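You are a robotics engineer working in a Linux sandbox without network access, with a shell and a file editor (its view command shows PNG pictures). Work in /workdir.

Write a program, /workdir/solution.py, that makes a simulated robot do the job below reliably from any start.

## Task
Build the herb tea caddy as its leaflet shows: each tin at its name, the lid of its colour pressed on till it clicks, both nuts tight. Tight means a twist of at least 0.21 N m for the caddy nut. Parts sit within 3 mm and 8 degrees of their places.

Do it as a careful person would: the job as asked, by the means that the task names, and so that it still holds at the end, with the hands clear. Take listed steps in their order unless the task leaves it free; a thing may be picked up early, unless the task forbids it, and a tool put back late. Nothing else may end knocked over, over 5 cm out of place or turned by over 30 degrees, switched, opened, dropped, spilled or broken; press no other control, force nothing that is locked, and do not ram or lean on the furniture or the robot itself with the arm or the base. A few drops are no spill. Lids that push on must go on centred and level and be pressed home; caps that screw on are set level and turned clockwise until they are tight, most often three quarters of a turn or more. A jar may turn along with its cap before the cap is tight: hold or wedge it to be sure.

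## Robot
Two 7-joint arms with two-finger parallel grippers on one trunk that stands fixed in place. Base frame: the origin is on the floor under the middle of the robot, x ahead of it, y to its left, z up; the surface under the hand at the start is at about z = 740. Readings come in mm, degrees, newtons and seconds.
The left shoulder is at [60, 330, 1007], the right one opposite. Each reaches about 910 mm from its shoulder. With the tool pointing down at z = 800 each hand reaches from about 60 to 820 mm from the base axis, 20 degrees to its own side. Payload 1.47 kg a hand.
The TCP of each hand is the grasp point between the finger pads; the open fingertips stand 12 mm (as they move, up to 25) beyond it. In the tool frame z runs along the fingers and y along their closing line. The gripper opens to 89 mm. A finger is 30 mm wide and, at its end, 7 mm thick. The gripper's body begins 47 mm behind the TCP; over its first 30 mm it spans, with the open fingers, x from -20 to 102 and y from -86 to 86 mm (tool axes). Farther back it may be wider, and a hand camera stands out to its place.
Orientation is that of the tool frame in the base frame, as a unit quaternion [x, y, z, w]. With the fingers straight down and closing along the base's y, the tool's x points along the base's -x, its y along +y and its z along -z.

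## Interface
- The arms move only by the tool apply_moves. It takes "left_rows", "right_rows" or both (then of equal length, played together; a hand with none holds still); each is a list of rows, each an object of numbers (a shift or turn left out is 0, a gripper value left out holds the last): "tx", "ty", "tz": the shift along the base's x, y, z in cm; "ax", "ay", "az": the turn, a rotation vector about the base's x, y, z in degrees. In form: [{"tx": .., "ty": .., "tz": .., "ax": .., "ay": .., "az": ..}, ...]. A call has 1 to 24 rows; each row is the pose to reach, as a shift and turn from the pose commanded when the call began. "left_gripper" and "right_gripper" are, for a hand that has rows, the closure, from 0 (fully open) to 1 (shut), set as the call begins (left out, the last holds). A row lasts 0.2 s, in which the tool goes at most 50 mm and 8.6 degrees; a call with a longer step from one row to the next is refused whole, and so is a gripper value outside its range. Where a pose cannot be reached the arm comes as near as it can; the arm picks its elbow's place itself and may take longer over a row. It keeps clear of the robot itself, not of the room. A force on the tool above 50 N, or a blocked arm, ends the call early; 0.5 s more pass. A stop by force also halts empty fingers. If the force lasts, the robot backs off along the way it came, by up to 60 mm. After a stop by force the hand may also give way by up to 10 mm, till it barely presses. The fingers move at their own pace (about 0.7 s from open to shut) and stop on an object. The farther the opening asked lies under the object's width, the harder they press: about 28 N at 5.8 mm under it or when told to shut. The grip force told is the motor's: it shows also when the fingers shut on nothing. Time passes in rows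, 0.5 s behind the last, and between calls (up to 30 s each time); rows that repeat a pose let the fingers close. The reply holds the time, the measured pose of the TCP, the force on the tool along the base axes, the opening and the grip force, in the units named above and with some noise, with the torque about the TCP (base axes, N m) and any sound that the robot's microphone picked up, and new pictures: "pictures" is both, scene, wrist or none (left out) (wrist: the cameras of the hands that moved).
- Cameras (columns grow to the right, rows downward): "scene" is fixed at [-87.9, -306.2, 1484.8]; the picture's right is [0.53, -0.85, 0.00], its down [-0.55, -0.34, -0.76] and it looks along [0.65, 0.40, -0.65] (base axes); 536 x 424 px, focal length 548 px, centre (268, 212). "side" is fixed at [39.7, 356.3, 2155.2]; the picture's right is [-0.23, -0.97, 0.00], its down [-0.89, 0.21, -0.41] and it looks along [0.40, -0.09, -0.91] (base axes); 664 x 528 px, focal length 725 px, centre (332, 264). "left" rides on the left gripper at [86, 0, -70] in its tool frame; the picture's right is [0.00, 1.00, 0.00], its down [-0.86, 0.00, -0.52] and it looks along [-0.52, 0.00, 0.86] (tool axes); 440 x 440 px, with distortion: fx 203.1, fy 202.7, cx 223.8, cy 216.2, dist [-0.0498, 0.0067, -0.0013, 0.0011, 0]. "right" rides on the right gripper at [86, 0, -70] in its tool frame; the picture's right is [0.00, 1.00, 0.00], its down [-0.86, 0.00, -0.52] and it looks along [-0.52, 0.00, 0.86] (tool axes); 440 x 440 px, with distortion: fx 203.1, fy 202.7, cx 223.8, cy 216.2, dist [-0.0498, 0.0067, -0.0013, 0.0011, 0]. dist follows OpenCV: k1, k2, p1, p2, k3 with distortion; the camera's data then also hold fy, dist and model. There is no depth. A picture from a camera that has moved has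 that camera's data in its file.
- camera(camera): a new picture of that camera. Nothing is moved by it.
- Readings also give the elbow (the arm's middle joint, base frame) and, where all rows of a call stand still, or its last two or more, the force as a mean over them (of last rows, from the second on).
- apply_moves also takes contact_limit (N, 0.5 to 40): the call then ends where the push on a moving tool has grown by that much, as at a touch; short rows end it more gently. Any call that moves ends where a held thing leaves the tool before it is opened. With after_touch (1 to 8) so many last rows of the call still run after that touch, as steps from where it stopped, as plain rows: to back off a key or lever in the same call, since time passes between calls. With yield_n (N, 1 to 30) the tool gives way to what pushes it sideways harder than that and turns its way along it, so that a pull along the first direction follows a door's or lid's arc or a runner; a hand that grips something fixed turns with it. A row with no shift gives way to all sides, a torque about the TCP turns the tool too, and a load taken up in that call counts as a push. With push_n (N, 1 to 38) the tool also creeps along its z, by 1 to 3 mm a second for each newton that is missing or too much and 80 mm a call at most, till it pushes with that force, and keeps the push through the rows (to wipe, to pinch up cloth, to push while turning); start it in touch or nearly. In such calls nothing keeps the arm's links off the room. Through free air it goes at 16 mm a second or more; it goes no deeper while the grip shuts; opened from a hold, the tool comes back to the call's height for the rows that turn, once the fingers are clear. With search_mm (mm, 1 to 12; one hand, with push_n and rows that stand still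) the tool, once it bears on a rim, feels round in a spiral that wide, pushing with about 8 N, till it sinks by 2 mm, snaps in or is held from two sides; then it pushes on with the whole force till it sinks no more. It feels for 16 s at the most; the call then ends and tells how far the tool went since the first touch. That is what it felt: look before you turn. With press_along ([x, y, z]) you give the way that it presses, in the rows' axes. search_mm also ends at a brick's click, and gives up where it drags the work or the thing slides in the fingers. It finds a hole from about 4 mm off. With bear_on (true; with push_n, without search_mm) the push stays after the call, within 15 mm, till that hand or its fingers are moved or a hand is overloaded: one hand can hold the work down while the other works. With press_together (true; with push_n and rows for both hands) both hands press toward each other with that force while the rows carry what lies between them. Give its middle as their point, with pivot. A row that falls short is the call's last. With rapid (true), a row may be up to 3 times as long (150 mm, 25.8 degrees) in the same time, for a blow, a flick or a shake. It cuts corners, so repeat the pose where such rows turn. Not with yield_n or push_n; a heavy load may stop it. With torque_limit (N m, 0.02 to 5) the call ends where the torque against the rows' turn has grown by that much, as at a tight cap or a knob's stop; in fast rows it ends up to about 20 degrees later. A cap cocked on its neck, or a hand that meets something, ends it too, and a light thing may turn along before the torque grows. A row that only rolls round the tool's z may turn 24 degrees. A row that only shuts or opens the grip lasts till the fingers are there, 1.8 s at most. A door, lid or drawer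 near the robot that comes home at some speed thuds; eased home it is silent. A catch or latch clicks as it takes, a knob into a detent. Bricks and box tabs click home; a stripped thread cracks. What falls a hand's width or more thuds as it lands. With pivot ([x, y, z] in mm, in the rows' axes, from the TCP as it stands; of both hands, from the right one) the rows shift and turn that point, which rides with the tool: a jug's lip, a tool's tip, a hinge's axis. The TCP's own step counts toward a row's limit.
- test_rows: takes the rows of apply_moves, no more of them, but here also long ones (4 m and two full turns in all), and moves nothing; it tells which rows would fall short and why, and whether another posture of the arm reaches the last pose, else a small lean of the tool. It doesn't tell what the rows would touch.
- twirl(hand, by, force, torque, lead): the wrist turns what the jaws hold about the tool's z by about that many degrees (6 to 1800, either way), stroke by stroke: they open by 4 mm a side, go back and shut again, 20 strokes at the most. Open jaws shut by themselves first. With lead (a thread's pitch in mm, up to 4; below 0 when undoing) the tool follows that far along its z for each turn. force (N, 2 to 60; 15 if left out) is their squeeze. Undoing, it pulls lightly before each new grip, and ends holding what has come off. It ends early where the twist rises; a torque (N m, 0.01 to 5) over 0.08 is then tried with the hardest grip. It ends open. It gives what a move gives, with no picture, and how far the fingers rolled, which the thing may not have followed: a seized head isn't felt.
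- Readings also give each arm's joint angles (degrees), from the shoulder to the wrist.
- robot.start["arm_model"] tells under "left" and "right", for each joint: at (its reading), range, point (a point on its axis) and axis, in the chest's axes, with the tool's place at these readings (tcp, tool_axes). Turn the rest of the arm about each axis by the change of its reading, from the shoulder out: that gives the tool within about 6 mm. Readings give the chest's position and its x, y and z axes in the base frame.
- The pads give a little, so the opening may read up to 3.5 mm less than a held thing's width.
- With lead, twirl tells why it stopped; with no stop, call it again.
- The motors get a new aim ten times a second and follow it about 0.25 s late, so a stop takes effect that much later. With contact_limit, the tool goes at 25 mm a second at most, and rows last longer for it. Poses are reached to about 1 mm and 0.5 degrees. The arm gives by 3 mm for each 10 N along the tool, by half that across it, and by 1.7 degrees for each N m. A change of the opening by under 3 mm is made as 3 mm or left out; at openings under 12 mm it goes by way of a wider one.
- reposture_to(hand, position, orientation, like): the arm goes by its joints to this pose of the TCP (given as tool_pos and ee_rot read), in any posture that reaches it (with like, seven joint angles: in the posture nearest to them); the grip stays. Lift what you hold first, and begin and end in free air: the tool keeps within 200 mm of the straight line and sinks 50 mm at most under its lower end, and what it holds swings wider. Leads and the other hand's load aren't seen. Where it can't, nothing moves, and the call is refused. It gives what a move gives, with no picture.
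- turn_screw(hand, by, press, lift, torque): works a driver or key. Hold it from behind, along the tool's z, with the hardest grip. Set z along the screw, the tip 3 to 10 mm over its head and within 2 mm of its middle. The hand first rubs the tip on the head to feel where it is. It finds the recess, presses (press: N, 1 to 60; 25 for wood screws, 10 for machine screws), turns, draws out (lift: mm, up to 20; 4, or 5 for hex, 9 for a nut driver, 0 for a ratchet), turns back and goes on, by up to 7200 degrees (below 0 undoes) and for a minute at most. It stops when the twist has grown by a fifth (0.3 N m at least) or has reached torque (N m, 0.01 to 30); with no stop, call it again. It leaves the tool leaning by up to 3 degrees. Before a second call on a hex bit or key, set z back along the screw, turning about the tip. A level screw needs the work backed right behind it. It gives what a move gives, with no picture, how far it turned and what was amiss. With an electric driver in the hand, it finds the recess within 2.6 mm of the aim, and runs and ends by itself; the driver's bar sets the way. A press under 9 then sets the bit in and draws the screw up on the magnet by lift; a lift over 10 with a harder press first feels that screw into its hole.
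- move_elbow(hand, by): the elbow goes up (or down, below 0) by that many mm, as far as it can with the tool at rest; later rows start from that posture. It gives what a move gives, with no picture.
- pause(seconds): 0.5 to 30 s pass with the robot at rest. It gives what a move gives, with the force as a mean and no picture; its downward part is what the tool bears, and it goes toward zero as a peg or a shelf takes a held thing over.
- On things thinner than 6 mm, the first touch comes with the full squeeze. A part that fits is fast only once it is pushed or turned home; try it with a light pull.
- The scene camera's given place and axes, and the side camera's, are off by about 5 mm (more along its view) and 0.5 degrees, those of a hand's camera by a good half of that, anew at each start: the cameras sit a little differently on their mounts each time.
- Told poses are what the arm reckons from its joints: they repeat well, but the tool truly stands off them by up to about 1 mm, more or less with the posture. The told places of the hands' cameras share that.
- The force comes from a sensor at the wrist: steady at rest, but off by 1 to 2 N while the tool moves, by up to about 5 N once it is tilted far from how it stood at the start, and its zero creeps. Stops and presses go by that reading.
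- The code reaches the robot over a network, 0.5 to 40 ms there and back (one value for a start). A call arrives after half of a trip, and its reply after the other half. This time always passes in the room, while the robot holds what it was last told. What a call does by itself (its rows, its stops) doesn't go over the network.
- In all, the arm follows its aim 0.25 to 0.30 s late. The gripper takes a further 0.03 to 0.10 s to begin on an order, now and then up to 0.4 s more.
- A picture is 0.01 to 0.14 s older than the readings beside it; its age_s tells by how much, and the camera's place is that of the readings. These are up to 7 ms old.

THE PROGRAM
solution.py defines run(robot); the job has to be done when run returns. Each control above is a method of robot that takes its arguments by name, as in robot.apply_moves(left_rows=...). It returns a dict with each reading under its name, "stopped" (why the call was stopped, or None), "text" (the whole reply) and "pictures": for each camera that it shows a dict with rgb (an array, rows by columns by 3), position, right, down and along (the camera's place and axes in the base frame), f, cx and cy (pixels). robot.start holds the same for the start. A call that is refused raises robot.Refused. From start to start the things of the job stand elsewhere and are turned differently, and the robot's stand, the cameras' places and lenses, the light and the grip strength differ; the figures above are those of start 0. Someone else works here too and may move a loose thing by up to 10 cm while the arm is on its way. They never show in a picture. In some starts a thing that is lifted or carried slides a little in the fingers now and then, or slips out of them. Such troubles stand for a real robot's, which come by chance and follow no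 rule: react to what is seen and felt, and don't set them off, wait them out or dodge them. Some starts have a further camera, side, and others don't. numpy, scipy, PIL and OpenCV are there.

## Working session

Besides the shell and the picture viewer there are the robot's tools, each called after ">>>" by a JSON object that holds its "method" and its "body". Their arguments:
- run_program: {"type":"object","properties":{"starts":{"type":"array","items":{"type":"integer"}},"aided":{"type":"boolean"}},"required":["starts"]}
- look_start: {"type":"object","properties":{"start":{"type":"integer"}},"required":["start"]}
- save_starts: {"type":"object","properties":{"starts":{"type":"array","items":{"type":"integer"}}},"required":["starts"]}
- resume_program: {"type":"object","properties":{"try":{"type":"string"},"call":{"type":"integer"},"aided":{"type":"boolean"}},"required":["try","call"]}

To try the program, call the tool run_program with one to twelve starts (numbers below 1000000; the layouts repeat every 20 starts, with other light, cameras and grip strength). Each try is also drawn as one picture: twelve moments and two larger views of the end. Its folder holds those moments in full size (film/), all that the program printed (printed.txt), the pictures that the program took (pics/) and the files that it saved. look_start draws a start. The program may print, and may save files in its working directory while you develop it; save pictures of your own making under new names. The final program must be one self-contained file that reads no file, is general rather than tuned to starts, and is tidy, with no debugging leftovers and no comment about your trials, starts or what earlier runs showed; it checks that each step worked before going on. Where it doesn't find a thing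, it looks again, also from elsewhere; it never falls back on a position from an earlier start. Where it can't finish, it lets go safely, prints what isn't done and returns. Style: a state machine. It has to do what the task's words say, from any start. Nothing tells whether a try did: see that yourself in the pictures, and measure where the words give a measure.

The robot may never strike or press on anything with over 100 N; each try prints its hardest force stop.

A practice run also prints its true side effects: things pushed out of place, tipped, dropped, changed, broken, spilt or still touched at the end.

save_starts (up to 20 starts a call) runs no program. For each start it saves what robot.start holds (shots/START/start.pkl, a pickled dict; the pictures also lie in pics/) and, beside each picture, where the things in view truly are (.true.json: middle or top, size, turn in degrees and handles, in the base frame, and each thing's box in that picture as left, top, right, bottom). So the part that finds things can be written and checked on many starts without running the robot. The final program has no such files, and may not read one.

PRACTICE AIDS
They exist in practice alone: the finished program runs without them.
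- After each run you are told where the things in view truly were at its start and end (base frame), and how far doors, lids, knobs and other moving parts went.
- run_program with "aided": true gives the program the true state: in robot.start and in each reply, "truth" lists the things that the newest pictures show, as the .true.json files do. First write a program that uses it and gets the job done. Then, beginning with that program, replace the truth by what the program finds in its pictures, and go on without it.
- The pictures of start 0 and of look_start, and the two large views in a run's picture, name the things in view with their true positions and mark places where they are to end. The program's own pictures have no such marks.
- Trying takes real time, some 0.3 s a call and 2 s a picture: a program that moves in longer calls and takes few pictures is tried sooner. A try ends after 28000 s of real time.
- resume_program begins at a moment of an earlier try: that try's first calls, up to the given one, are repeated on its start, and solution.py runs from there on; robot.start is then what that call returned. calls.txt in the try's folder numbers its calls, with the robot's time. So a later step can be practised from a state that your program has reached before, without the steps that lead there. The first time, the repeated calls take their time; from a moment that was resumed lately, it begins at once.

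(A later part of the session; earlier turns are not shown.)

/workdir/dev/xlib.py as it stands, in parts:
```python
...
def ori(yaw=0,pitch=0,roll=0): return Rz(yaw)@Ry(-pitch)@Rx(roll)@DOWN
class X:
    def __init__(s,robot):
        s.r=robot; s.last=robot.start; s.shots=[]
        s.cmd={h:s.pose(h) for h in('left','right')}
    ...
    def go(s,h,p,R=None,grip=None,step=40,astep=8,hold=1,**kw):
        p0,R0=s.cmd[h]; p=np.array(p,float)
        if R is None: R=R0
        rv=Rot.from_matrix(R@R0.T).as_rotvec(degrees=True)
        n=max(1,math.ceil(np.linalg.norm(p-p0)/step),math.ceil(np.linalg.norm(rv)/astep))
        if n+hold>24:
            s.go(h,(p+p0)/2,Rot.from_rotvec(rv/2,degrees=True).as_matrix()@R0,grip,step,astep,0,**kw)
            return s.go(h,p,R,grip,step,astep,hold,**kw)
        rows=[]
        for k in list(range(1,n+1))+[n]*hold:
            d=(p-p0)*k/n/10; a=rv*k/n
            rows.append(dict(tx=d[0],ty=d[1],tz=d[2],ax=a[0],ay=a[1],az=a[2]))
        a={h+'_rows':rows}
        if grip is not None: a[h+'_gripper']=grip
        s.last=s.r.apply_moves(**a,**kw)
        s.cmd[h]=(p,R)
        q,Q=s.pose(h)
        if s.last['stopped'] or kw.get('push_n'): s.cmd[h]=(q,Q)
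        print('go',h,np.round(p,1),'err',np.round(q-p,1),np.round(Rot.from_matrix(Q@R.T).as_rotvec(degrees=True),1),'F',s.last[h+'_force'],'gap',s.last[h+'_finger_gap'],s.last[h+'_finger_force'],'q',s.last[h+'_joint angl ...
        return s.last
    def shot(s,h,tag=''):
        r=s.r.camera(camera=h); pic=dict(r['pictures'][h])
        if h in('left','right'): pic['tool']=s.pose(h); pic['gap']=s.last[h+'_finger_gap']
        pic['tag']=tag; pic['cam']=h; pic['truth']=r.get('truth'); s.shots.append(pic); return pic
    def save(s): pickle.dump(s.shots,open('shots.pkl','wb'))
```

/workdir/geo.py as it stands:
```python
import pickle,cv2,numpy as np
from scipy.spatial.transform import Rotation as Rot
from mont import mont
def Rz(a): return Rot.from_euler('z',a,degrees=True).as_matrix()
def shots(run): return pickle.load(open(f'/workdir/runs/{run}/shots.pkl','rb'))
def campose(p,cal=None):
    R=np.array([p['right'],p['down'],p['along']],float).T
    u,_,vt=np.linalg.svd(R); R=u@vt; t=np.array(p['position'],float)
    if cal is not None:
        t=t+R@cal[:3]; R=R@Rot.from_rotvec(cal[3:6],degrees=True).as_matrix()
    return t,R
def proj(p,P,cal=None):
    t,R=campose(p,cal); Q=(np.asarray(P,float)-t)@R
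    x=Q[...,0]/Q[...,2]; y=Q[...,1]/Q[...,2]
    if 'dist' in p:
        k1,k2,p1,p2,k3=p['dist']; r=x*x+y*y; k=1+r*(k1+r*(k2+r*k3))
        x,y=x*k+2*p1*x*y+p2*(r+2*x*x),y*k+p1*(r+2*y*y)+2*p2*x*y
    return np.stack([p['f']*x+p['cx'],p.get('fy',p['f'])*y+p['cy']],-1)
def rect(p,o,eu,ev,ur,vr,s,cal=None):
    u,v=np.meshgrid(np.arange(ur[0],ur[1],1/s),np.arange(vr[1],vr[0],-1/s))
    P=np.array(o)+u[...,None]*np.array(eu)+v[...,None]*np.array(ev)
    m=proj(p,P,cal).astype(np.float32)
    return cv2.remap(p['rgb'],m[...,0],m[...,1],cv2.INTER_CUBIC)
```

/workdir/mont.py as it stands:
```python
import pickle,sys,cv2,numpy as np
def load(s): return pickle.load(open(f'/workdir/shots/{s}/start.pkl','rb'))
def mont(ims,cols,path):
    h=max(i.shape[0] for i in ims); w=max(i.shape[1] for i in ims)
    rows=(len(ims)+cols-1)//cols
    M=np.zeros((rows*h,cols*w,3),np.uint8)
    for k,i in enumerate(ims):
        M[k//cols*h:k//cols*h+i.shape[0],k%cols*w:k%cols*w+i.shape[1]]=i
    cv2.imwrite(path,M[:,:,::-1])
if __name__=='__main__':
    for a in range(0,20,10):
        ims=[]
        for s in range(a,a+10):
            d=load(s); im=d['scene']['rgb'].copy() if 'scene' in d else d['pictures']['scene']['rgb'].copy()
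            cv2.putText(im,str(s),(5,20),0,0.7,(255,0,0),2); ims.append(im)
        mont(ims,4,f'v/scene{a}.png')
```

View /workdir/v/a.png

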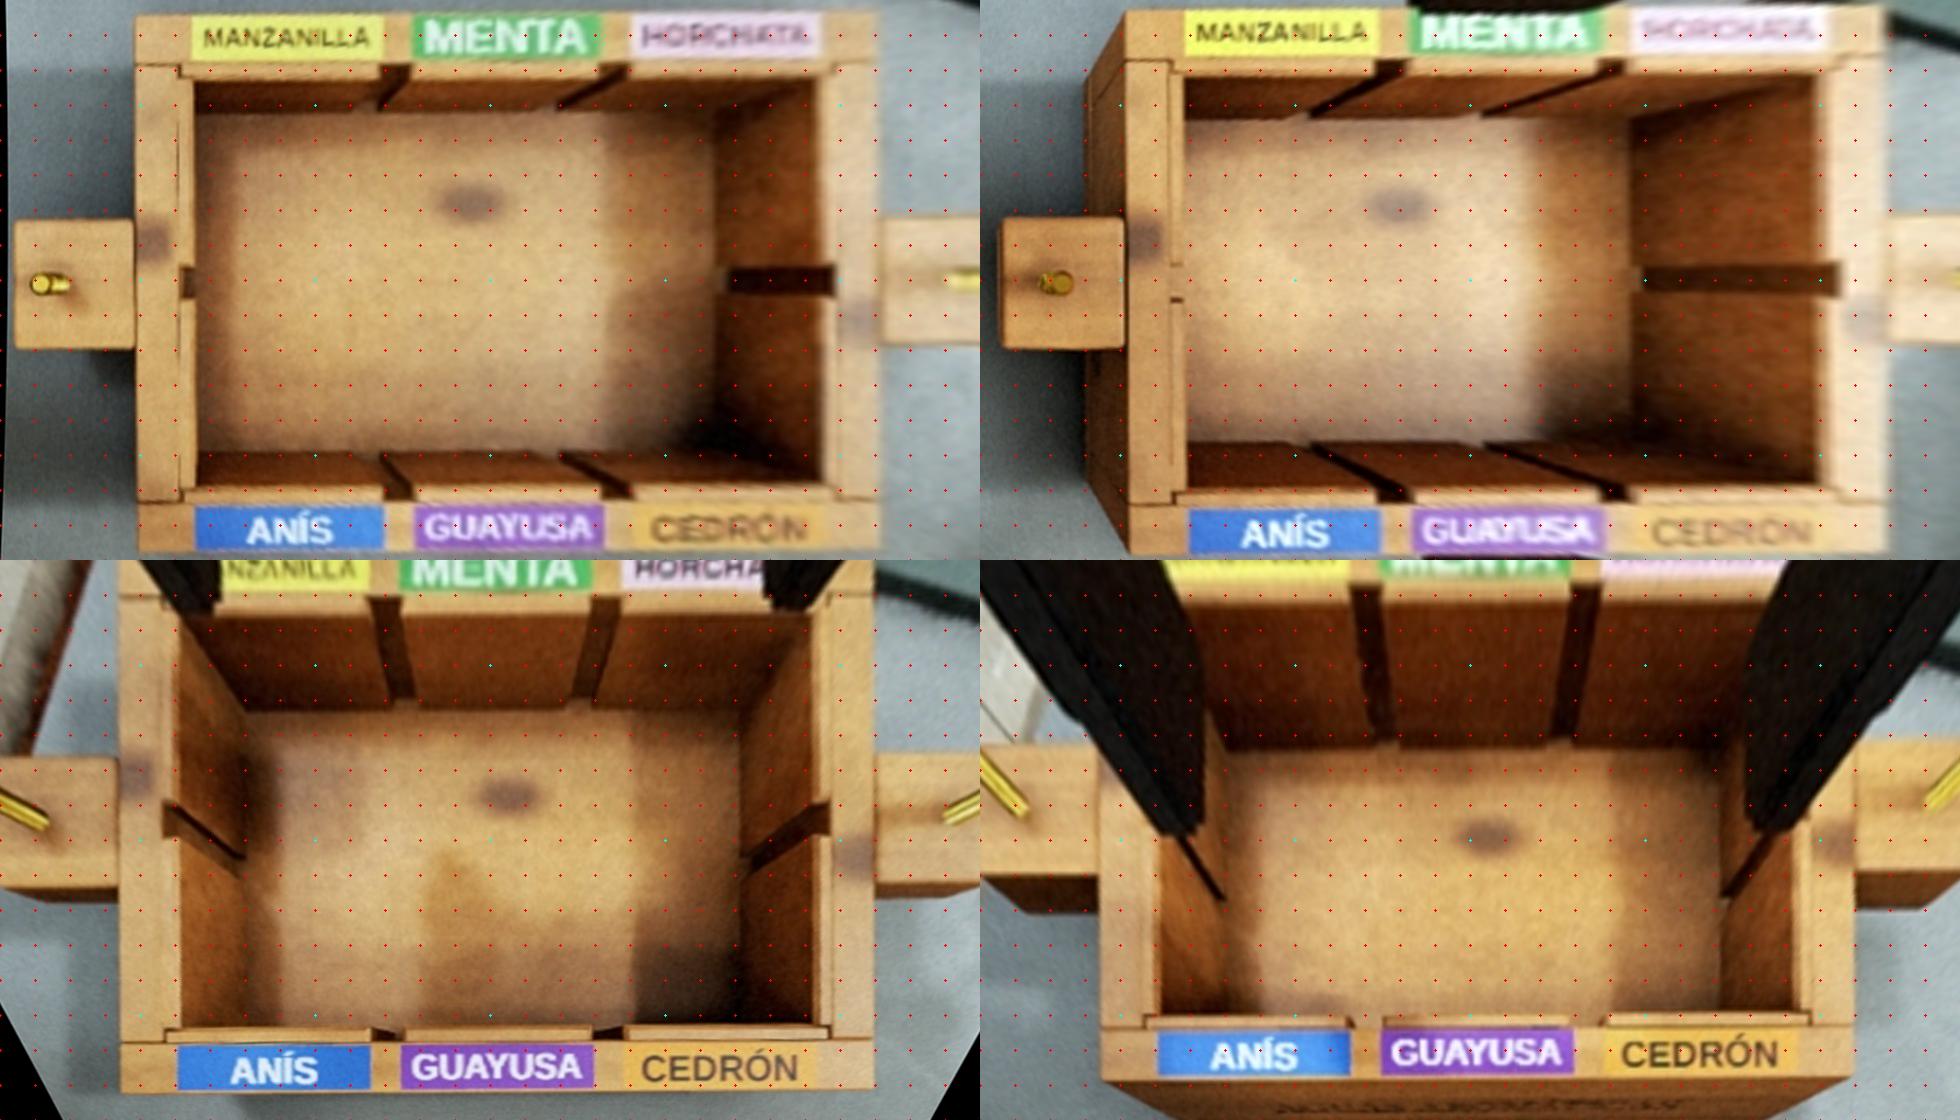

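```bash
cd /workdir; python3 - <<'E'
from mont import *
from scipy.spatial.transform import Rotation as Rot
for s in range(0,20,3):
    d=load(s)
    for h in('left','right'):
        p=d['pictures'][h]; R=Rot.from_quat(d[h+'_ee_rot']).as_matrix()
        print(s,h,np.round((p['position']-d[h+'_tool_pos'])@R,2),np.round(p['along']@R,4),np.round(p['right']@R,4),p['f'],p['cx'],p['cy'],p['dist'][:2],np.round(np.array(d['arm_model'][h]['tcp'])+d['chest position']-d[h+'_tool_pos'],1))
E
python3 - <<'E'
import re
s=open('/workdir/dev/xlib.py').read()
s=s.replace("r=s.r.camera(camera=h); pic=dict(r['pictures'][h])","r=s.r.camera(camera=h); pic=dict(r['pictures'][h]); s.last=r if 'left_tool_pos' in r else s.last; pic['reply']={k:v for k,v in r.items() if k not in('pictures','truth')}")
s=s.replace("print('go',h,","if s.verbose: print('go',h,").replace("s.shots=[]","s.shots=[]; s.verbose=True")
open('/workdir/dev/xlib.py','w').write(s)
E
cat > dev/e2.py <<'E'
def look(x,h,tgt,yaw,height,pitch=0,roll=0,tag='',back=0):
    R=ori(yaw,pitch,roll); along=R@np.array([-0.35,0,0.937])
    cam=np.array(tgt,float)-along*height/(-along[2])
    p=cam-R@np.array([86,0,-70.])
    x.go(h,p,R,hold=2); x.shot(h,tag)
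def run(robot):
    t0=time.time()
    x=X(robot)
    x.go('left',[500,237,950],ori(30))
    B=[554,237,785]
    for yaw,ht,pi,ro in[(30,200,0,0),(60,150,0,0),(108,150,0,0),(108,220,-15,0),(108,150,10,10),(150,170,0,0),(198,160,0,0),(198,220,0,0),(240,160,0,-10),(288,150,0,0),(288,200,-15,0),(320,180,0,0)]:
        if yaw in (198,) : x.go('left',[520,237,950],ori(yaw))
        look(x,'left',B,yaw,ht,pi,ro,'box')
    print(x.shots[-1]['reply'].keys()); print(x.shots[-1]['reply']['text'])
    for i in range(4): print(robot.pause(seconds=0.5)['left_tool_pos'])
    print('t',time.time()-t0)
    x.go('left',[500,237,950],ori(210)); x.go('left',[480,100,900],ori(90))
    x.go('right',[480,-150,1000],ori(90)); x.go('right',[480,-60,990],ori(90,50))
    for g in (0,0.3,0.45,0.66,0.9,1):
        x.go('left',[480,100,900],ori(90),grip=g,hold=6); x.shot('right','grip'); x.shot('left','self')
    x.go('left',[480,100,900],ori(180),grip=0.45,hold=6); x.shot('right','grip')
    x.go('left',[480,150,900],ori(180),grip=0.45,hold=2); x.shot('right','grip'); x.shot('scene','grip')
    x.save()
    print('t',time.time()-t0)
E
cat dev/xlib.py dev/e2.py > solution.py
```

```text
0 left [ 87.2    0.67 -70.3 ] [-5.172e-01 -1.000e-04  8.559e-01] [-6.e-04  1.e+00 -2.e-04] 203.1 223.8 216.2 [-0.0498  0.0067] [0.1 0.2 0.1]
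0 right [ 86.44   0.31 -69.93] [-5.179e-01 -6.000e-04  8.555e-01] [1.e-04 1.e+00 8.e-04] 203.1 223.8 216.2 [-0.0498  0.0067] [-0.2  0.1  0.1]
3 left [ 86.5   0.8 -70. ] [-5.172e-01  7.000e-04  8.559e-01] [-6.0e-04  1.0e+00 -1.2e-03] 203.1 223.8 216.2 [-0.0498  0.0067] [ 0.1 -0.1 -0.2]
3 right [ 86.2    0.13 -69.9 ] [-0.518   0.0009  0.8554] [-4.0e-04  1.0e+00 -1.3e-03] 203.1 223.8 216.2 [-0.0498  0.0067] [ 0.1 -0.4  0. ]
6 left [ 86.96  -1.2  -70.17] [-0.5171  0.0033  0.856 ] [ 0.0022  1.     -0.0024] 203.1 223.8 216.2 [-0.0498  0.0067] [-0.1 -0.4  0. ]
6 right [ 86.4  -0.1 -70. ] [-0.5173  0.0031  0.8558] [ 0.0025  1.     -0.0021] 203.1 223.8 216.2 [-0.0498  0.0067] [ 0.  -0.2 -0.1]
9 left [ 86.8  -1.2 -70.1] [-0.5176 -0.0009  0.8557] [0.0012 1.     0.0017] 203.1 223.8 216.2 [-0.0498  0.0067] [ 0.1 -0.3  0.1]
9 right [ 8.66e+01 -3.00e-02 -7.01e+01] [-0.5177 -0.0011  0.8556] [3.0e-04 1.0e+00 1.5e-03] 203.1 223.8 216.2 [-0.0498  0.0067] [-0.1 -0.3  0. ]
12 left [ 86.7  -0.5 -70.1] [-5.192e-01  2.000e-04  8.546e-01] [1.6e-03 1.0e+00 7.0e-04] 203.1 223.8 216.2 [-0.0498  0.0067] [ 0.   0.  -0.1]
12 right [ 8.62e+01  4.00e-02 -7.01e+01] [-5.188e-01  8.000e-04  8.549e-01] [0.0016 1.     0.    ] 203.1 223.8 216.2 [-0.0498  0.0067] [0.2 0.  0.1]
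15 left [ 85.8   -0.57 -70.  ] [-0.5179  0.0011  0.8555] [ 2.0e-04  1.0e+00 -1.3e-03] 203.1 223.8 216.2 [-0.0498  0.0067] [ 0.1  0.2 -0.1]
15 right [ 86.    -0.23 -70.  ] [-0.5182  0.0011  0.8553] [-7.0e-04  1.0e+00 -1.6e-03] 203.1 223.8 216.2 [-0.0498  0.0067] [0.2 0.  0. ]
18 left [ 85.1  -0.2 -70. ] [-0.5168  0.0021  0.8561] [ 0.0013  1.     -0.0017] 203.1 223.8 216.2 [-0.0498  0.0067] [ 0.  -0.2 -0.1]
18 right [ 88.6  -0.2 -68.4] [-0.5173  0.0015  0.8558] [ 1.8e-03  1.0e+00 -7.0e-04] 203.1 223.8 216.2 [-0.0498  0.0067] [ 0.1 -0.2 -0.1]
```

>>> {"method": "run_program", "body": {"starts": [0]}}

```text
start 0: the program ran to its end; ended at 59 s after 58 calls; force stops 0; side effects: none; picture: runs/003_start0/film.png
truly, at the start (base frame, mm): herb caddy box middle [554.0, 237.0, 774.0], turned 18.0 degrees; long divider middle [547.0, 523.0, 767.0], turned -89.0 degrees; cross divider middle [626.0, 596.0, 767.0], turned -89.0 degrees; cross divider middle [628.0, 452.0, 767.0], turned -89.0 degrees; chamomile tin middle [705.0, -182.0, 779.0], turned -90.0 degrees; mint tin middle [769.0, -91.0, 774.0], turned 3.0 degrees; horchata tin middle [695.0, -31.0, 779.0], turned 87.0 degrees; aniseed tin middle [620.0, -254.0, 770.0], turned -97.0 degrees; guayusa tin middle [623.0, -100.0, 779.0], turned -90.0 degrees; verbena tin middle [608.0, 13.0, 779.0], turned 14.0 degrees; caddy handle middle [751.0, 571.0, 786.0], turned -114.0 degrees; yellow tin lid middle [471.0, -243.0, 753.0], turned -107.0 degrees; green tin lid middle [465.0, -100.0, 756.0], turned -90.0 degrees; pink tin lid middle [465.0, -18.0, 756.0], turned -90.0 degrees; blue tin lid middle [543.0, -182.0, 756.0], turned -90.0 degrees; purple tin lid middle [543.0, -100.0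, 756.0], turned -90.0 degrees
truly, at the end (base frame, mm): herb caddy box middle [554.0, 237.0, 774.0], turned 18.0 degrees; long divider middle [547.0, 523.0, 767.0], turned -89.0 degrees; cross divider middle [626.0, 596.0, 767.0], turned -89.0 degrees; cross divider middle [628.0, 452.0, 767.0], turned -89.0 degrees; chamomile tin middle [705.0, -182.0, 779.0], turned -90.0 degrees; mint tin middle [769.0, -91.0, 774.0], turned 3.0 degrees; horchata tin middle [695.0, -31.0, 779.0], turned 87.0 degrees; aniseed tin middle [620.0, -254.0, 770.0], turned -97.0 degrees; guayusa tin middle [623.0, -100.0, 779.0], turned -90.0 degrees; verbena tin middle [608.0, 13.0, 779.0], turned 14.0 degrees; caddy handle middle [751.0, 571.0, 786.0], turned -114.0 degrees; yellow tin lid middle [471.0, -243.0, 753.0], turned -107.0 degrees; green tin lid middle [465.0, -100.0, 756.0], turned -90.0 degrees; pink tin lid middle [465.0, -18.0, 756.0], turned -90.0 degrees; blue tin lid middle [543.0, -182.0, 756.0], turned -90.0 degrees; purple tin lid middle [543.0, -100.0, 756.0], turned -90.0 degrees
555.2 207.  876.1] err [ 0.2 -0.2 -0.4] [ 0.1 -0.1 -0. ] F [-0.2, -0.1, 0.1] gap 88.8 0.1 q [75.1, 60.0, -84.5, 100.5, 53.2, 86.2, 39.4] 
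go left [563.3 208.5 865. ] err [ 0.6 -0.2  0.2] [-0.3 -0.1 -0.1] F [0.1, 0.0, 0.0] gap 88.8 0.0 q [79.6, 65.3, -89.8, 109.0, 66.8, 82.2, 80.2] 
go left [568.1 193.5 895.1] err [ 0.7 -0.5  0.6] [ 0.1 -0.  -0. ] F [-0.2, -0.4, -0.2] gap 88.8 0.1 q [78.1, 70.5, -92.3, 95.8, 55.3, 90.1, 89.9] 
go left [568.4 224.9 895. ] err [ 0.8 -0.   0.1] [-0.1 -0.1 -0.2] F [-0.1, 0.2, -0.1] gap 88.8 0.1 q [77.4, 67.9, -95.2, 106.6, 67.5, 88.5, 109.8] 
dict_keys(['stopped', 'text', 'taken'])
taken
[569.2, 224.9, 895.0]
[569.2, 224.9, 895.0]
[569.2, 224.9, 895.0]
[569.2, 224.9, 895.0]
t 35.9039831161499
go left [500. 237. 950.] err [0.1 0.5 0.5] [-0.1 -0.   0. ] F [-0.1, 0.0, -0.1] gap 88.8 0.0 q [94.9, 49.1, -102.4, 119.1, 48.7, 79.9, 5.0] 
go left [480. 100. 900.] err [ 0.3 -0.1  0.6] [ 0.2 -0.1 -0.2] F [0.0, 0.0, -0.1] gap 88.8 0.1 q [102.3, 28.4, -80.9, 119.3, 32.6, 60.2, -85.1] 
go right [ 480. -150. 1000.] err [-9.3 -4.8  8.8] [  0.1  -0.1 -15.1] F [0.3, 0.2, 0.2] gap 88.8 0.0 q [159.4, -105.1, -35.4, 108.2, -90.3, 145.9, -175.3] 
go right [480. -60. 990.] err [ -9.5 -74.1  15.5] [-37.7   8.  -13.3] F [-0.2, -0.1, 0.4] gap 88.8 0.0 q [159.5, -112.9, -31.0, 112.7, -91.7, 139.7, -175.4] 
go left [480. 100. 900.] err [0.4 0.  0.7] [ 0.2 -0.1  0. ] F [0.1, 0.0, 0.1] gap 88.8 0.0 q [102.2, 28.4, -80.9, 119.3, 32.6, 60.2, -85.0] 
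go left [480. 100. 900.] err [0.4 0.  0.7] [ 0.2 -0.1  0. ] F [0.0, 0.2, 0.0] gap 62.0 0.1 q [102.2, 28.4, -80.9, 119.3, 32.6, 60.2, -85.0] 
go left [480. 100. 900.] err [ 0.4 -0.1  0.7] [ 0.2 -0.1  0. ] F [-0.1, 0.0, 0.0] gap 48.8 0.0 q [102.2, 28.4, -80.9, 119.3, 32.6, 60.2, -85.0] 
go left [480. 100. 900.] err [ 0.4 -0.1  0.7] [ 0.2 -0.1  0. ] F [0.1, 0.1, -0.1] gap 30.0 0.0 q [102.2, 28.4, -80.9, 119.3, 32.6, 60.2, -85.0] 
go left [480. 100. 900.] err [ 0.4 -0.1  0.7] [ 0.2 -0.1  0. ] F [-0.1, 0.1, 0.1] gap 8.1 0.1 q [102.2, 28.4, -80.9, 119.3, 32.6, 60.2, -85.0] 
go left [480. 100. 900.] err [ 0.4 -0.1  0.7] [ 0.2 -0.1  0. ] F [0.1, 0.0, 0.0] gap 0.0 21.9 q [102.2, 28.4, -80.9, 119.3, 32.6, 60.2, -85.0] 
go left [480. 100. 900.] err [ 0.3 -0.1  0.1] [ 0.2 -0.  -0.1] F [0.1, 0.0, -0.1] gap 49.1 0.1 q [103.9, 47.9, -90.4, 117.2, 50.9, 72.4, -7.3] 
go left [480. 150. 900.] err [ 0.3  0.  -0.2] [ 0.2 -0.  -0.1] F [0.1, 0.0, -0.1] gap 49.1 0.1 q [103.6, 45.7, -93.4, 122.2, 49.2, 70.4, -12.6] 
t 71.80759739875793
```

```bash
cd /workdir; ls runs; cut -c1-170 runs/003*/printed.txt | head -32
```

```text
002_start0
003_start0
go left [500. 237. 950.] err [-0.1 -0.1  0.2] [-0.   0.1 -0.1] F [0.0, 0.2, -0.1] gap 88.8 0.1 q [75.9, -5.8, -62.5, 122.7, -5.8, 60.2, -133.7] 
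go left [563.8 242.6 915. ] err [ 0.9 -0.1  0.4] [-0.   0.1 -0.2] F [0.0, 0.3, -0.1] gap 88.8 0.1 q [64.1, 20.2, -59.8, 111.5, 20.4, 59.7, -154.9] 
go left [569. 263. 865.] err [ 0.4 -0.1  0. ] [ 0.1 -0.2 -0.1] F [0.0, 0.1, 0.1] gap 88.8 0.0 q [62.5, 28.4, -60.9, 114.2, 30.3, 55.0, -133.7] 
go left [544.7 265.5 865. ] err [ 0.2 -0.4  0.4] [-0.  -0.3 -0.2] F [0.1, -0.1, -0.1] gap 88.8 0.2 q [74.5, 31.9, -73.4, 119.3, 37.5, 56.6, -91.0] 
go left [540.5 278.7 915.1] err [ 0.4  0.2 -0. ] [ 0.1  0.  -0. ] F [0.6, 0.7, 0.6] gap 88.8 0.0 q [78.1, 18.1, -82.2, 122.5, 39.4, 57.6, -97.5] 
go left [567.5 249.1 882. ] err [ 0.4 -0.  -0. ] [-0.3  0.2 -0.1] F [0.0, 0.0, 0.1] gap 88.8 0.2 q [60.2, 42.6, -64.8, 96.3, 31.9, 79.4, -83.7] 
go left [534.5 248.2 885. ] err [ 0.5 -0.5  0.3] [-0.1 -0.1 -0.1] F [-0.1, 0.0, 0.0] gap 88.8 0.1 q [83.0, 38.9, -83.5, 118.7, 44.1, 64.1, -51.6] 
go left [520. 237. 950.] err [ 0.2 -0.1  0. ] [ 0.1 -0.2 -0.2] F [0.0, 0.0, -0.1] gap 88.8 0.1 q [90.7, 47.1, -98.3, 115.3, 47.6, 78.5, -5.6] 
go left [529.  228.9 875. ] err [ 0.1 -0.1  0.4] [ 0.1  0.1 -0.1] F [0.1, 0.1, 0.0] gap 88.8 0.0 q [85.9, 50.3, -87.8, 118.4, 54.4, 70.8, -7.5] 
go left [520. 237. 950.] err [0.1 0.3 0.2] [ 0.1  0.  -0.1] F [0.1, 0.1, -0.2] gap 88.8 0.0 q [90.5, 46.9, -98.2, 115.1, 47.4, 78.7, -5.6] 
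go left [550.4 235.8 935. ] err [0.2 0.4 0.4] [ 0.1  0.  -0.1] F [0.0, 0.0, -0.3] gap 88.8 0.0 q [82.4, 47.1, -91.0, 109.8, 48.5, 77.4, -5.1] 
go left [555.2 207.  876.1] err [ 0.2 -0.2 -0.4] [ 0.1 -0.1 -0. ] F [-0.2, -0.1, 0.1] gap 88.8 0.1 q [75.1, 60.0, -84.5, 100.5, 53.2, 86.2, 39.4] 
go left [563.3 208.5 865. ] err [ 0.6 -0.2  0.2] [-0.3 -0.1 -0.1] F [0.1, 0.0, 0.0] gap 88.8 0.0 q [79.6, 65.3, -89.8, 109.0, 66.8, 82.2, 80.2] 
go left [568.1 193.5 895.1] err [ 0.7 -0.5  0.6] [ 0.1 -0.  -0. ] F [-0.2, -0.4, -0.2] gap 88.8 0.1 q [78.1, 70.5, -92.3, 95.8, 55.3, 90.1, 89.9] 
go left [568.4 224.9 895. ] err [ 0.8 -0.   0.1] [-0.1 -0.1 -0.2] F [-0.1, 0.2, -0.1] gap 88.8 0.1 q [77.4, 67.9, -95.2, 106.6, 67.5, 88.5, 109.8] 
dict_keys(['stopped', 'text', 'taken'])
taken
[569.2, 224.9, 895.0]
[569.2, 224.9, 895.0]
[569.2, 224.9, 895.0]
[569.2, 224.9, 895.0]
t 35.9039831161499
go left [500. 237. 950.] err [0.1 0.5 0.5] [-0.1 -0.   0. ] F [-0.1, 0.0, -0.1] gap 88.8 0.0 q [94.9, 49.1, -102.4, 119.1, 48.7, 79.9, 5.0] 
go left [480. 100. 900.] err [ 0.3 -0.1  0.6] [ 0.2 -0.1 -0.2] F [0.0, 0.0, -0.1] gap 88.8 0.1 q [102.3, 28.4, -80.9, 119.3, 32.6, 60.2, -85.1] 
go right [ 480. -150. 1000.] err [-9.3 -4.8  8.8] [  0.1  -0.1 -15.1] F [0.3, 0.2, 0.2] gap 88.8 0.0 q [159.4, -105.1, -35.4, 108.2, -90.3, 145.9, -175.3] 
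go right [480. -60. 990.] err [ -9.5 -74.1  15.5] [-37.7   8.  -13.3] F [-0.2, -0.1, 0.4] gap 88.8 0.0 q [159.5, -112.9, -31.0, 112.7, -91.7, 139.7, -175.4] 
go left [480. 100. 900.] err [0.4 0.  0.7] [ 0.2 -0.1  0. ] F [0.1, 0.0, 0.1] gap 88.8 0.0 q [102.2, 28.4, -80.9, 119.3, 32.6, 60.2, -85.0] 
go left [480. 100. 900.] err [0.4 0.  0.7] [ 0.2 -0.1  0. ] F [0.0, 0.2, 0.0] gap 62.0 0.1 q [102.2, 28.4, -80.9, 119.3, 32.6, 60.2, -85.0] 
go left [480. 100. 900.] err [ 0.4 -0.1  0.7] [ 0.2 -0.1  0. ] F [-0.1, 0.0, 0.0] gap 48.8 0.0 q [102.2, 28.4, -80.9, 119.3, 32.6, 60.2, -85.0] 
go left [480. 100. 900.] err [ 0.4 -0.1  0.7] [ 0.2 -0.1  0. ] F [0.1, 0.1, -0.1] gap 30.0 0.0 q [102.2, 28.4, -80.9, 119.3, 32.6, 60.2, -85.0] 
go left [480. 100. 900.] err [ 0.4 -0.1  0.7] [ 0.2 -0.1  0. ] F [-0.1, 0.1, 0.1] gap 8.1 0.1 q [102.2, 28.4, -80.9, 119.3, 32.6, 60.2, -85.0] 
go left [480. 100. 900.] err [ 0.4 -0.1  0.7] [ 0.2 -0.1  0. ] F [0.1, 0.0, 0.0] gap 0.0 21.9 q [102.2, 28.4, -80.9, 119.3, 32.6, 60.2, -85.0] 
```

```bash
cd /workdir; cat > dev/m2.py <<'E'
import sys; sys.path.insert(0,'/workdir')
from geo import *
np.set_printoptions(suppress=True,precision=2,linewidth=150)
S=shots('003_start0')
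a=np.radians(31.2)
N=np.array([[0,1,0],[-np.cos(a),0,-np.sin(a)],[-np.sin(a),0,np.cos(a)]]).T
for p in S:
    if 'tool' not in p: continue
    t,R=campose(p); tp,tR=p['tool']
    d=t-tp-tR@[86,0,-70]
    print(p['cam'],p['tag'],tp,'base',d,'tool',d@tR,'rot',Rot.from_matrix(R@(tR@N).T).as_rotvec(degrees=True),p['age_s'])
mont([p['rgb'] for p in S[:12]],4,'v/a.png')
E
python3 dev/m2.py
```

```text
left box [564.7 242.5 915.4] base [-1.4   0.4   0.03] tool [ 1.02  1.04 -0.03] rot [-0.04  0.02 -0.03] 0.032
left box [569.4 262.9 865. ] base [-1.13  0.34  0.4 ] tool [ 0.27  1.15 -0.4 ] rot [-0.    0.05 -0.01] 0.028
left box [544.9 265.1 865.4] base [-0.81  0.12  0.12] tool [-0.36  0.73 -0.13] rot [-0.07 -0.05  0.08] 0.024
left box [540.9 278.9 915.1] base [-0.55  0.25  0.44] tool [-0.28  0.44 -0.54] rot [-0.06 -0.02  0.06] 0.054
left box [567.9 249.1 882. ] base [-1.29  0.15  0.12] tool [-0.55  1.17  0.19] rot [ 0.02 -0.08 -0.04] 0.05
left box [535.  247.7 885.3] base [-0.78  0.5   0.19] tool [-0.92 -0.04 -0.19] rot [-0.07 -0.11  0.03] 0.036
left box [529.1 228.8 875.4] base [-0.88  0.72  0.44] tool [-0.61 -0.95 -0.44] rot [ 0.03 -0.12 -0.07] 0.052
left box [550.6 236.2 935.4] base [-0.54  0.54  0.17] tool [-0.35 -0.68 -0.17] rot [-0.   -0.02 -0.07] 0.025
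left box [555.4 206.8 875.7] base [-0.72  0.81  0.18] tool [ 0.34 -1.04  0.  ] rot [ 0.1  -0.06 -0.11] 0.045
left box [563.9 208.3 865.2] base [-0.89  0.78  0.18] tool [ 1.01 -0.61 -0.19] rot [ 0.11  0.1  -0.04] 0.041
left box [568.8 193.  895.7] base [-1.3   0.54  0.39] tool [ 0.98 -1.07 -0.14] rot [0.11 0.01 0.02] 0.037
left box [569.2 224.9 895.1] base [-1.37  0.77  0.32] tool [ 1.54 -0.3  -0.32] rot [ 0.09  0.09 -0.03] 0.034
right grip [ 470.5 -134.1 1005.8] base [-0.67 -0.12  0.03] tool [ 0.28  0.62 -0.05] rot [-0.07 -0.03  0.01] 0.024
left self [480.4 100.  900.7] base [-0.8   0.3   0.47] tool [-0.3   0.8  -0.47] rot [-0.14  0.01  0.01] 0.037
right grip [ 470.5 -134.1 1005.8] base [-0.67 -0.22  0.03] tool [ 0.37  0.59 -0.07] rot [-0.07 -0.03  0.01] 0.03
left self [480.4 100.  900.7] base [-0.8   0.3   0.47] tool [-0.3   0.8  -0.47] rot [-0.14  0.01  0.01] 0.043
right grip [ 470.5 -134.2 1005.8] base [-0.67 -0.12  0.03] tool [ 0.28  0.62 -0.05] rot [-0.07 -0.03  0.01] 0.027
left self [480.4  99.9 900.7] base [-0.8   0.4   0.47] tool [-0.4   0.8  -0.47] rot [-0.14  0.01  0.01] 0.049
right grip [ 470.5 -134.2 1005.8] base [-0.67 -0.12  0.03] tool [ 0.28  0.62 -0.05] rot [-0.07 -0.03  0.01] 0.033
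left self [480.4  99.9 900.7] base [-0.8   0.4   0.47] tool [-0.4   0.8  -0.47] rot [-0.14  0.01  0.01] 0.042
right grip [ 470.5 -134.2 1005.8] base [-0.67 -0.12  0.03] tool [ 0.28  0.62 -0.05] rot [-0.07 -0.03  0.01] 0.049
left self [480.4  99.9 900.7] base [-0.8   0.4   0.47] tool [-0.4   0.8  -0.47] rot [-0.14  0.01  0.01] 0.048
right grip [ 470.5 -134.2 1005.8] base [-0.67 -0.12  0.03] tool [ 0.28  0.62 -0.05] rot [-0.07 -0.03  0.01] 0.032
left self [480.4  99.9 900.7] base [-0.8   0.4   0.47] tool [-0.4   0.8  -0.47] rot [-0.14  0.01  0.01] 0.054
right grip [ 470.5 -134.2 1005.8] base [-0.67 -0.12  0.03] tool [ 0.28  0.62 -0.05] rot [-0.07 -0.03  0.  ] 0.038
right grip [ 470.5 -134.1 1005.7] base [-0.57 -0.12  0.13] tool [ 0.23  0.53 -0.15] rot [-0.07 -0.03  0.01] 0.034
```

View /workdir/v/a.png

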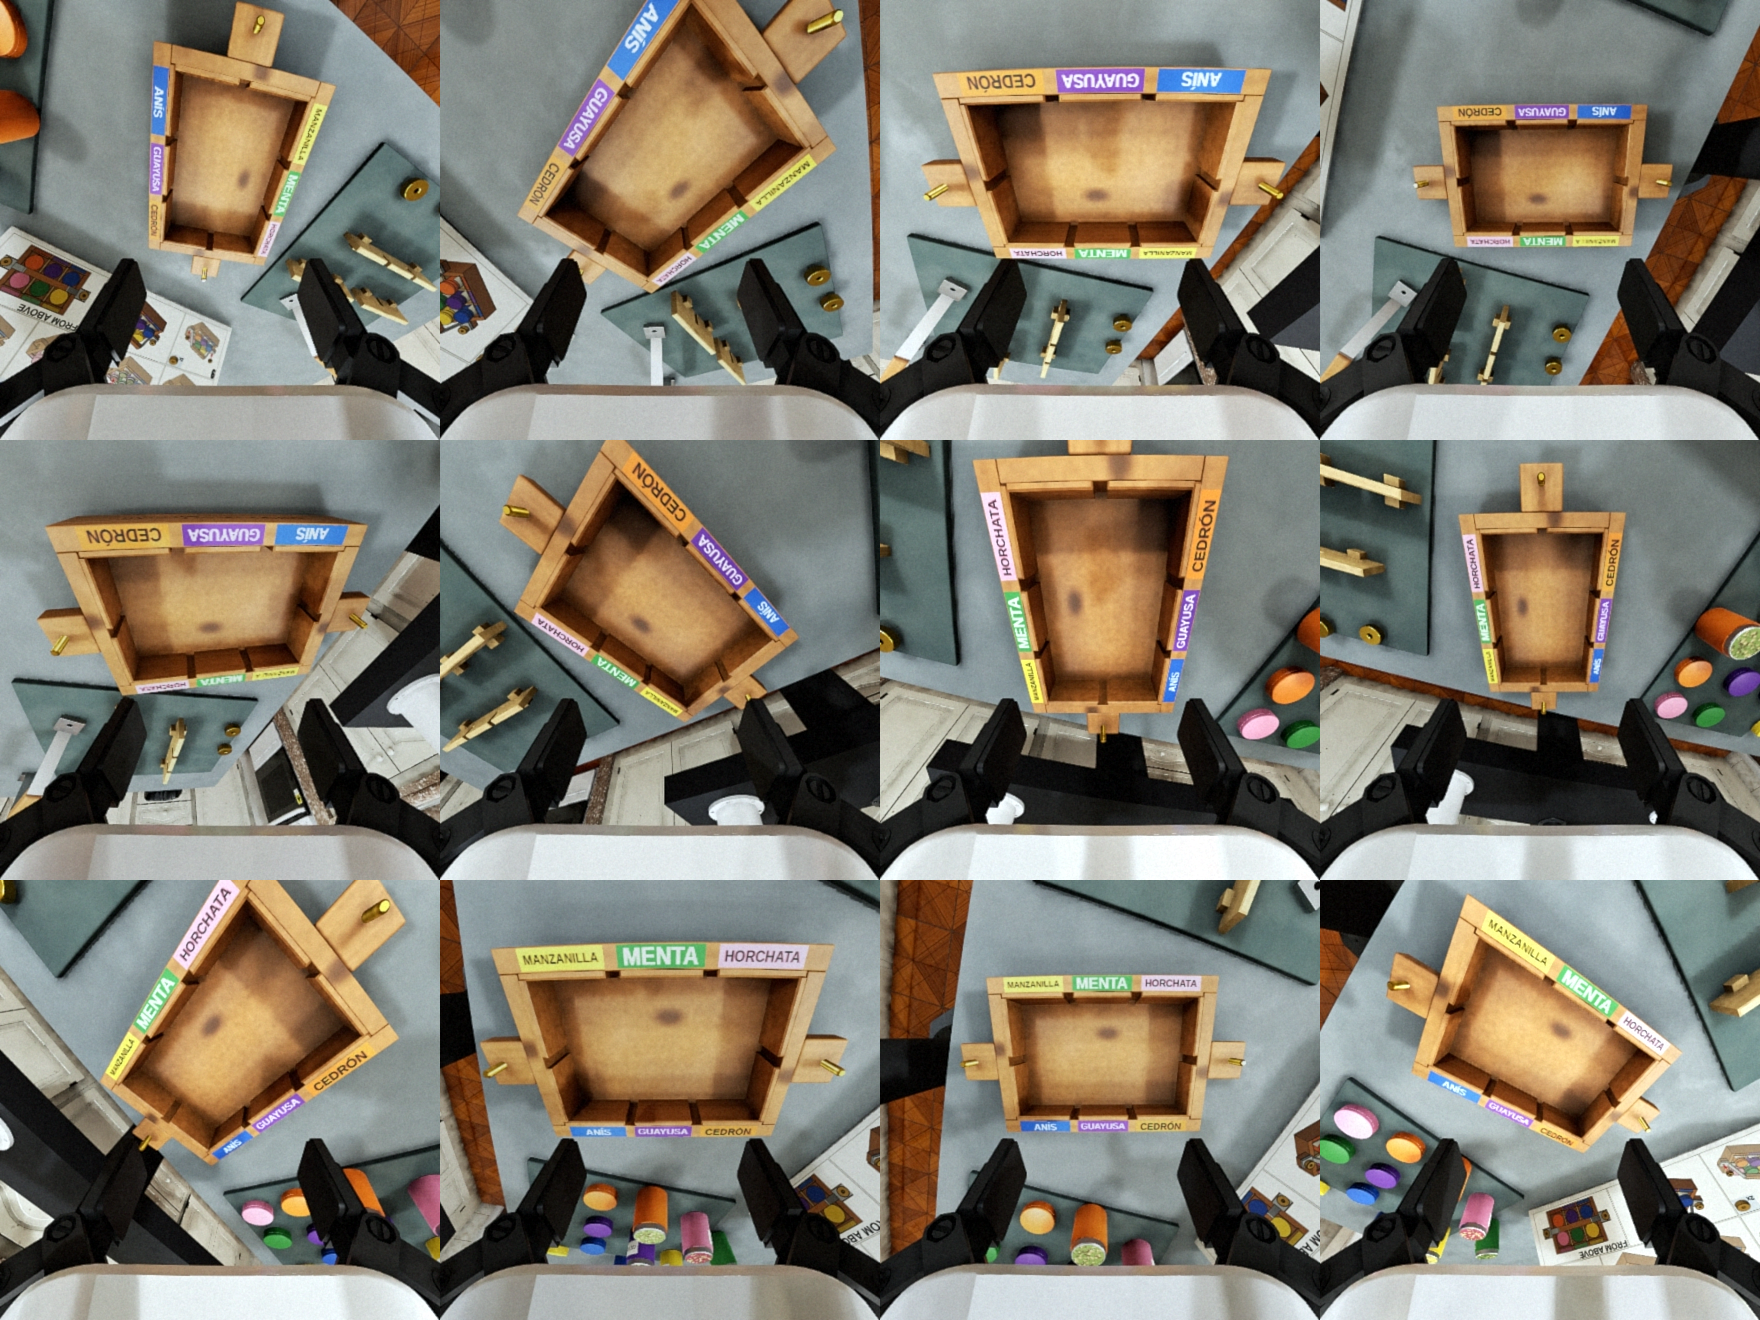

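```bash
cd /workdir; cat >> geo.py <<'E'
from scipy.optimize import least_squares
from scipy.ndimage import map_coordinates
np.set_printoptions(suppress=True,precision=2,linewidth=170)
def toolcam(p):
    a=np.radians(31.2)
    N=np.array([[0,1,0],[-np.cos(a),0,-np.sin(a)],[-np.sin(a),0,np.cos(a)]]).T
    tp,tR=p['tool']; q=dict(p); R=tR@N
    q['position']=tp+tR@[86,0,-70]; q['right'],q['down'],q['along']=R.T
    return q
def segs(L,n=8):
    P=[];T=[]
    for a,b in L:
        a=np.array(a,float);b=np.array(b,float)
        for s in (np.arange(n)+.5)/n*0.86+0.07: P.append(a+(b-a)*s);T.append((b-a)/np.linalg.norm(b-a))
    return np.array(P),np.array(T)
def findedges(p,P,T,cal,rng):
    if 'f32' not in p: p['f32']=cv2.GaussianBlur(p['rgb'].astype(np.float32),(0,0),0.6)
    u=proj(p,P,cal); d=proj(p,P+T*.5,cal)-u; d/=np.linalg.norm(d,axis=1,keepdims=True)+1e-9
    n=np.stack([-d[:,1],d[:,0]],1); s=np.arange(-rng-1,rng+1.01,.25)
    prof=0
    for k in(-1,0,1):
        m=(u[:,None]+s[None,:,None]*n[:,None]+k*d[:,None]).astype(np.float32)
        prof=prof+cv2.remap(p['f32'],m[...,0],m[...,1],cv2.INTER_CUBIC)/3
    g=np.linalg.norm(prof[:,4:]-prof[:,:-4],axis=2); s2=s[2:-2]
    i=np.argmax(g[:,1:-1],1)+1; r=np.arange(len(i)); a,b,c=g[r,i-1],g[r,i],g[r,i+1]
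    off=s2[i]+.25*np.clip(.5*(a-c)/(a-2*b+c-1e-9),-1,1)
    H,W=p['rgb'].shape[:2]
    ok=(b>10)&(b>=a)&(b>=c)&(u[:,0]>4)&(u[:,0]<W-4)&(u[:,1]>4)&(u[:,1]<375)&(prof.max(2).min(1)>12)
    return u+off[:,None]*n,n,ok
def fit(S,model,x0,fixed=(),rngs=(6,4,2.5,2,1.5,1.5),percal=None,verbose=True):
    names=[k for k in x0 if k not in fixed]; x=dict(x0)
    def mk(v): return {**x,**dict(zip(names,v))}
    def cal(d): return np.array([d['c%d'%i] for i in range(6)])
    for rng in rngs:
        obs=[]
        for p in S:
            P,T,vis=model(x,campose(p,cal(x))[0]); u,n,ok=findedges(p,P,T,cal(x),rng); obs.append((u,n,ok&vis))
        def res(v,split=False):
            d=mk(v); o=[]
            for p,(u,n,ok) in zip(S,obs):
                P,T,_=model(d,campose(p,cal(d))[0]); o.append(((proj(p,P,cal(d))-u)*n).sum(1)[ok])
            return o if split else np.concatenate(o)
        r=least_squares(res,[x[k] for k in names],loss='cauchy',f_scale=max(.3,rng/6),max_nfev=8); x=mk(r.x)
    if verbose:
        print(' '.join(f'{k}={x[k]:.2f}' for k in names)); print('med',np.median(abs(r.fun)).round(3),[np.median(abs(o)).round(2).item() for o in res(r.x,True)])
    return x
def draw(p,P,cal,sc=2,col=(255,0,0)):
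    im=cv2.resize(p['rgb'],None,fx=sc,fy=sc,interpolation=cv2.INTER_CUBIC)
    for u in (proj(p,P,cal)+.5)*sc-.5:
        if abs(u).max()<5000: cv2.circle(im,(int(round(u[0]*16)),int(round(u[1]*16))),12,col,-1,cv2.LINE_AA,4)
    return im
E
cat > dev/m3.py <<'E'
import sys; sys.path.insert(0,'/workdir')
from geo import *
S=shots('003_start0')[:12]
def model(d,cam):
    L=[]
    for s in(-1,1):
        L+=[((-d['L'],s*d['W'],0),(0,s*d['W'],0)),((0,s*d['W'],0),(d['L'],s*d['W'],0))]
        for t in(-1,1):
            L+=[((s*d['L'],t*22,0),(s*d['L'],t*d['W'],0))]
            L+=[((s*d['Li'],t*6,0),(s*d['Li'],t*d['Wi'],0))]
            L+=[((s*(d['L']+2),t*d['lw'],d['lz']),(s*d['ll'],t*d['lw'],d['lz']))]
        L+=[((s*d['ll'],-d['lw'],d['lz']),(s*d['ll'],d['lw'],d['lz']))]
        for k in(-1,0,1):
            c=k*d['pitch']
            L+=[((c-24,s*d['Wi'],0),(c+24,s*d['Wi'],0))]
            if (s,k)==(-1,1): continue
            for t in(-1,1): L+=[((c+t*d['hw'],s*d['v0'],d['hz']),(c+t*d['hw'],s*73,d['hz']))]
            L+=[((c-24,s*d['v0'],d['hz']),(c+24,s*d['v0'],d['hz']))]
    P,T=segs(L,6); R=Rz(d['yaw'])
    return P@R.T+[d['x'],d['y'],d['z']],T@R.T,np.ones(len(P),bool)
x0=dict(c0=0,c1=0,c2=0,c3=0,c4=0,c5=0,x=554,y=237,z=788,yaw=18,L=104,W=74,Li=86,Wi=56,lw=17.5,ll=136,lz=0,pitch=60,hw=26,v0=61,hz=0)
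from mont import mont
fx=['L','W','Li','Wi','lw','ll','lz','pitch','hw','v0','hz']
for SS in([toolcam(p) for p in S],S):
    x=fit(SS,model,x0,fx,(10,6,4,2.5))
    x=fit(SS,model,x,(),(2,1.5,1.5))
cal=np.array([x['c%d'%i] for i in range(6)])
pickle.dump(x,open('cal0.pkl','wb'))
R=Rz(x['yaw']); ims=[]
for i in (2,9,6,3):
    im=rect(S[i],[x['x'],x['y'],x['z']],R[:,0],R[:,1],(-140,140),(-80,80),3.5,cal)
    for u in range(-140,140,10):
        for v in range(-80,80,10): cv2.circle(im,(int((u+140)*3.5),int((80-v)*3.5)),1,(255,0,0) if u%50 or v%50 else (0,255,255),-1)
    ims.append(im)
mont(ims,2,'v/a.png')
E
time python3 dev/m3.py
```

```text
c0=1.45 c1=-2.51 c2=0.82 c3=0.15 c4=0.09 c5=-0.22 x=554.53 y=237.55 z=789.45 yaw=18.56
med 0.397 [0.26, 0.48, 0.48, 0.34, 0.44, 0.39, 0.49, 0.36, 0.46, 0.44, 0.37, 0.31]
c0=1.21 c1=-2.56 c2=1.07 c3=0.16 c4=0.20 c5=-0.39 x=554.52 y=237.55 z=789.13 yaw=18.77 L=102.17 W=73.92 Li=85.90 Wi=55.99 lw=17.48 ll=135.79 lz=-0.10 pitch=60.08 hw=25.96 v0=60.97 hz=1.25
med 0.214 [0.16, 0.3, 0.23, 0.21, 0.22, 0.18, 0.22, 0.21, 0.21, 0.2, 0.26, 0.21]
c0=1.24 c1=-2.13 c2=0.82 c3=0.07 c4=0.18 c5=-0.25 x=553.50 y=238.12 z=789.85 yaw=18.61
med 0.4 [0.26, 0.43, 0.54, 0.45, 0.45, 0.4, 0.55, 0.33, 0.4, 0.46, 0.34, 0.33]
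c0=1.00 c1=-2.23 c2=1.24 c3=0.10 c4=0.27 c5=-0.42 x=553.53 y=238.13 z=789.32 yaw=18.81 L=102.17 W=73.92 Li=85.95 Wi=55.99 lw=17.46 ll=135.86 lz=-0.10 pitch=60.05 hw=25.97 v0=60.93 hz=1.33
med 0.216 [0.16, 0.2, 0.21, 0.37, 0.23, 0.21, 0.37, 0.17, 0.17, 0.21, 0.21, 0.24]
real	0m27.312s
user	0m34.545s
sys	0m0.198s
```

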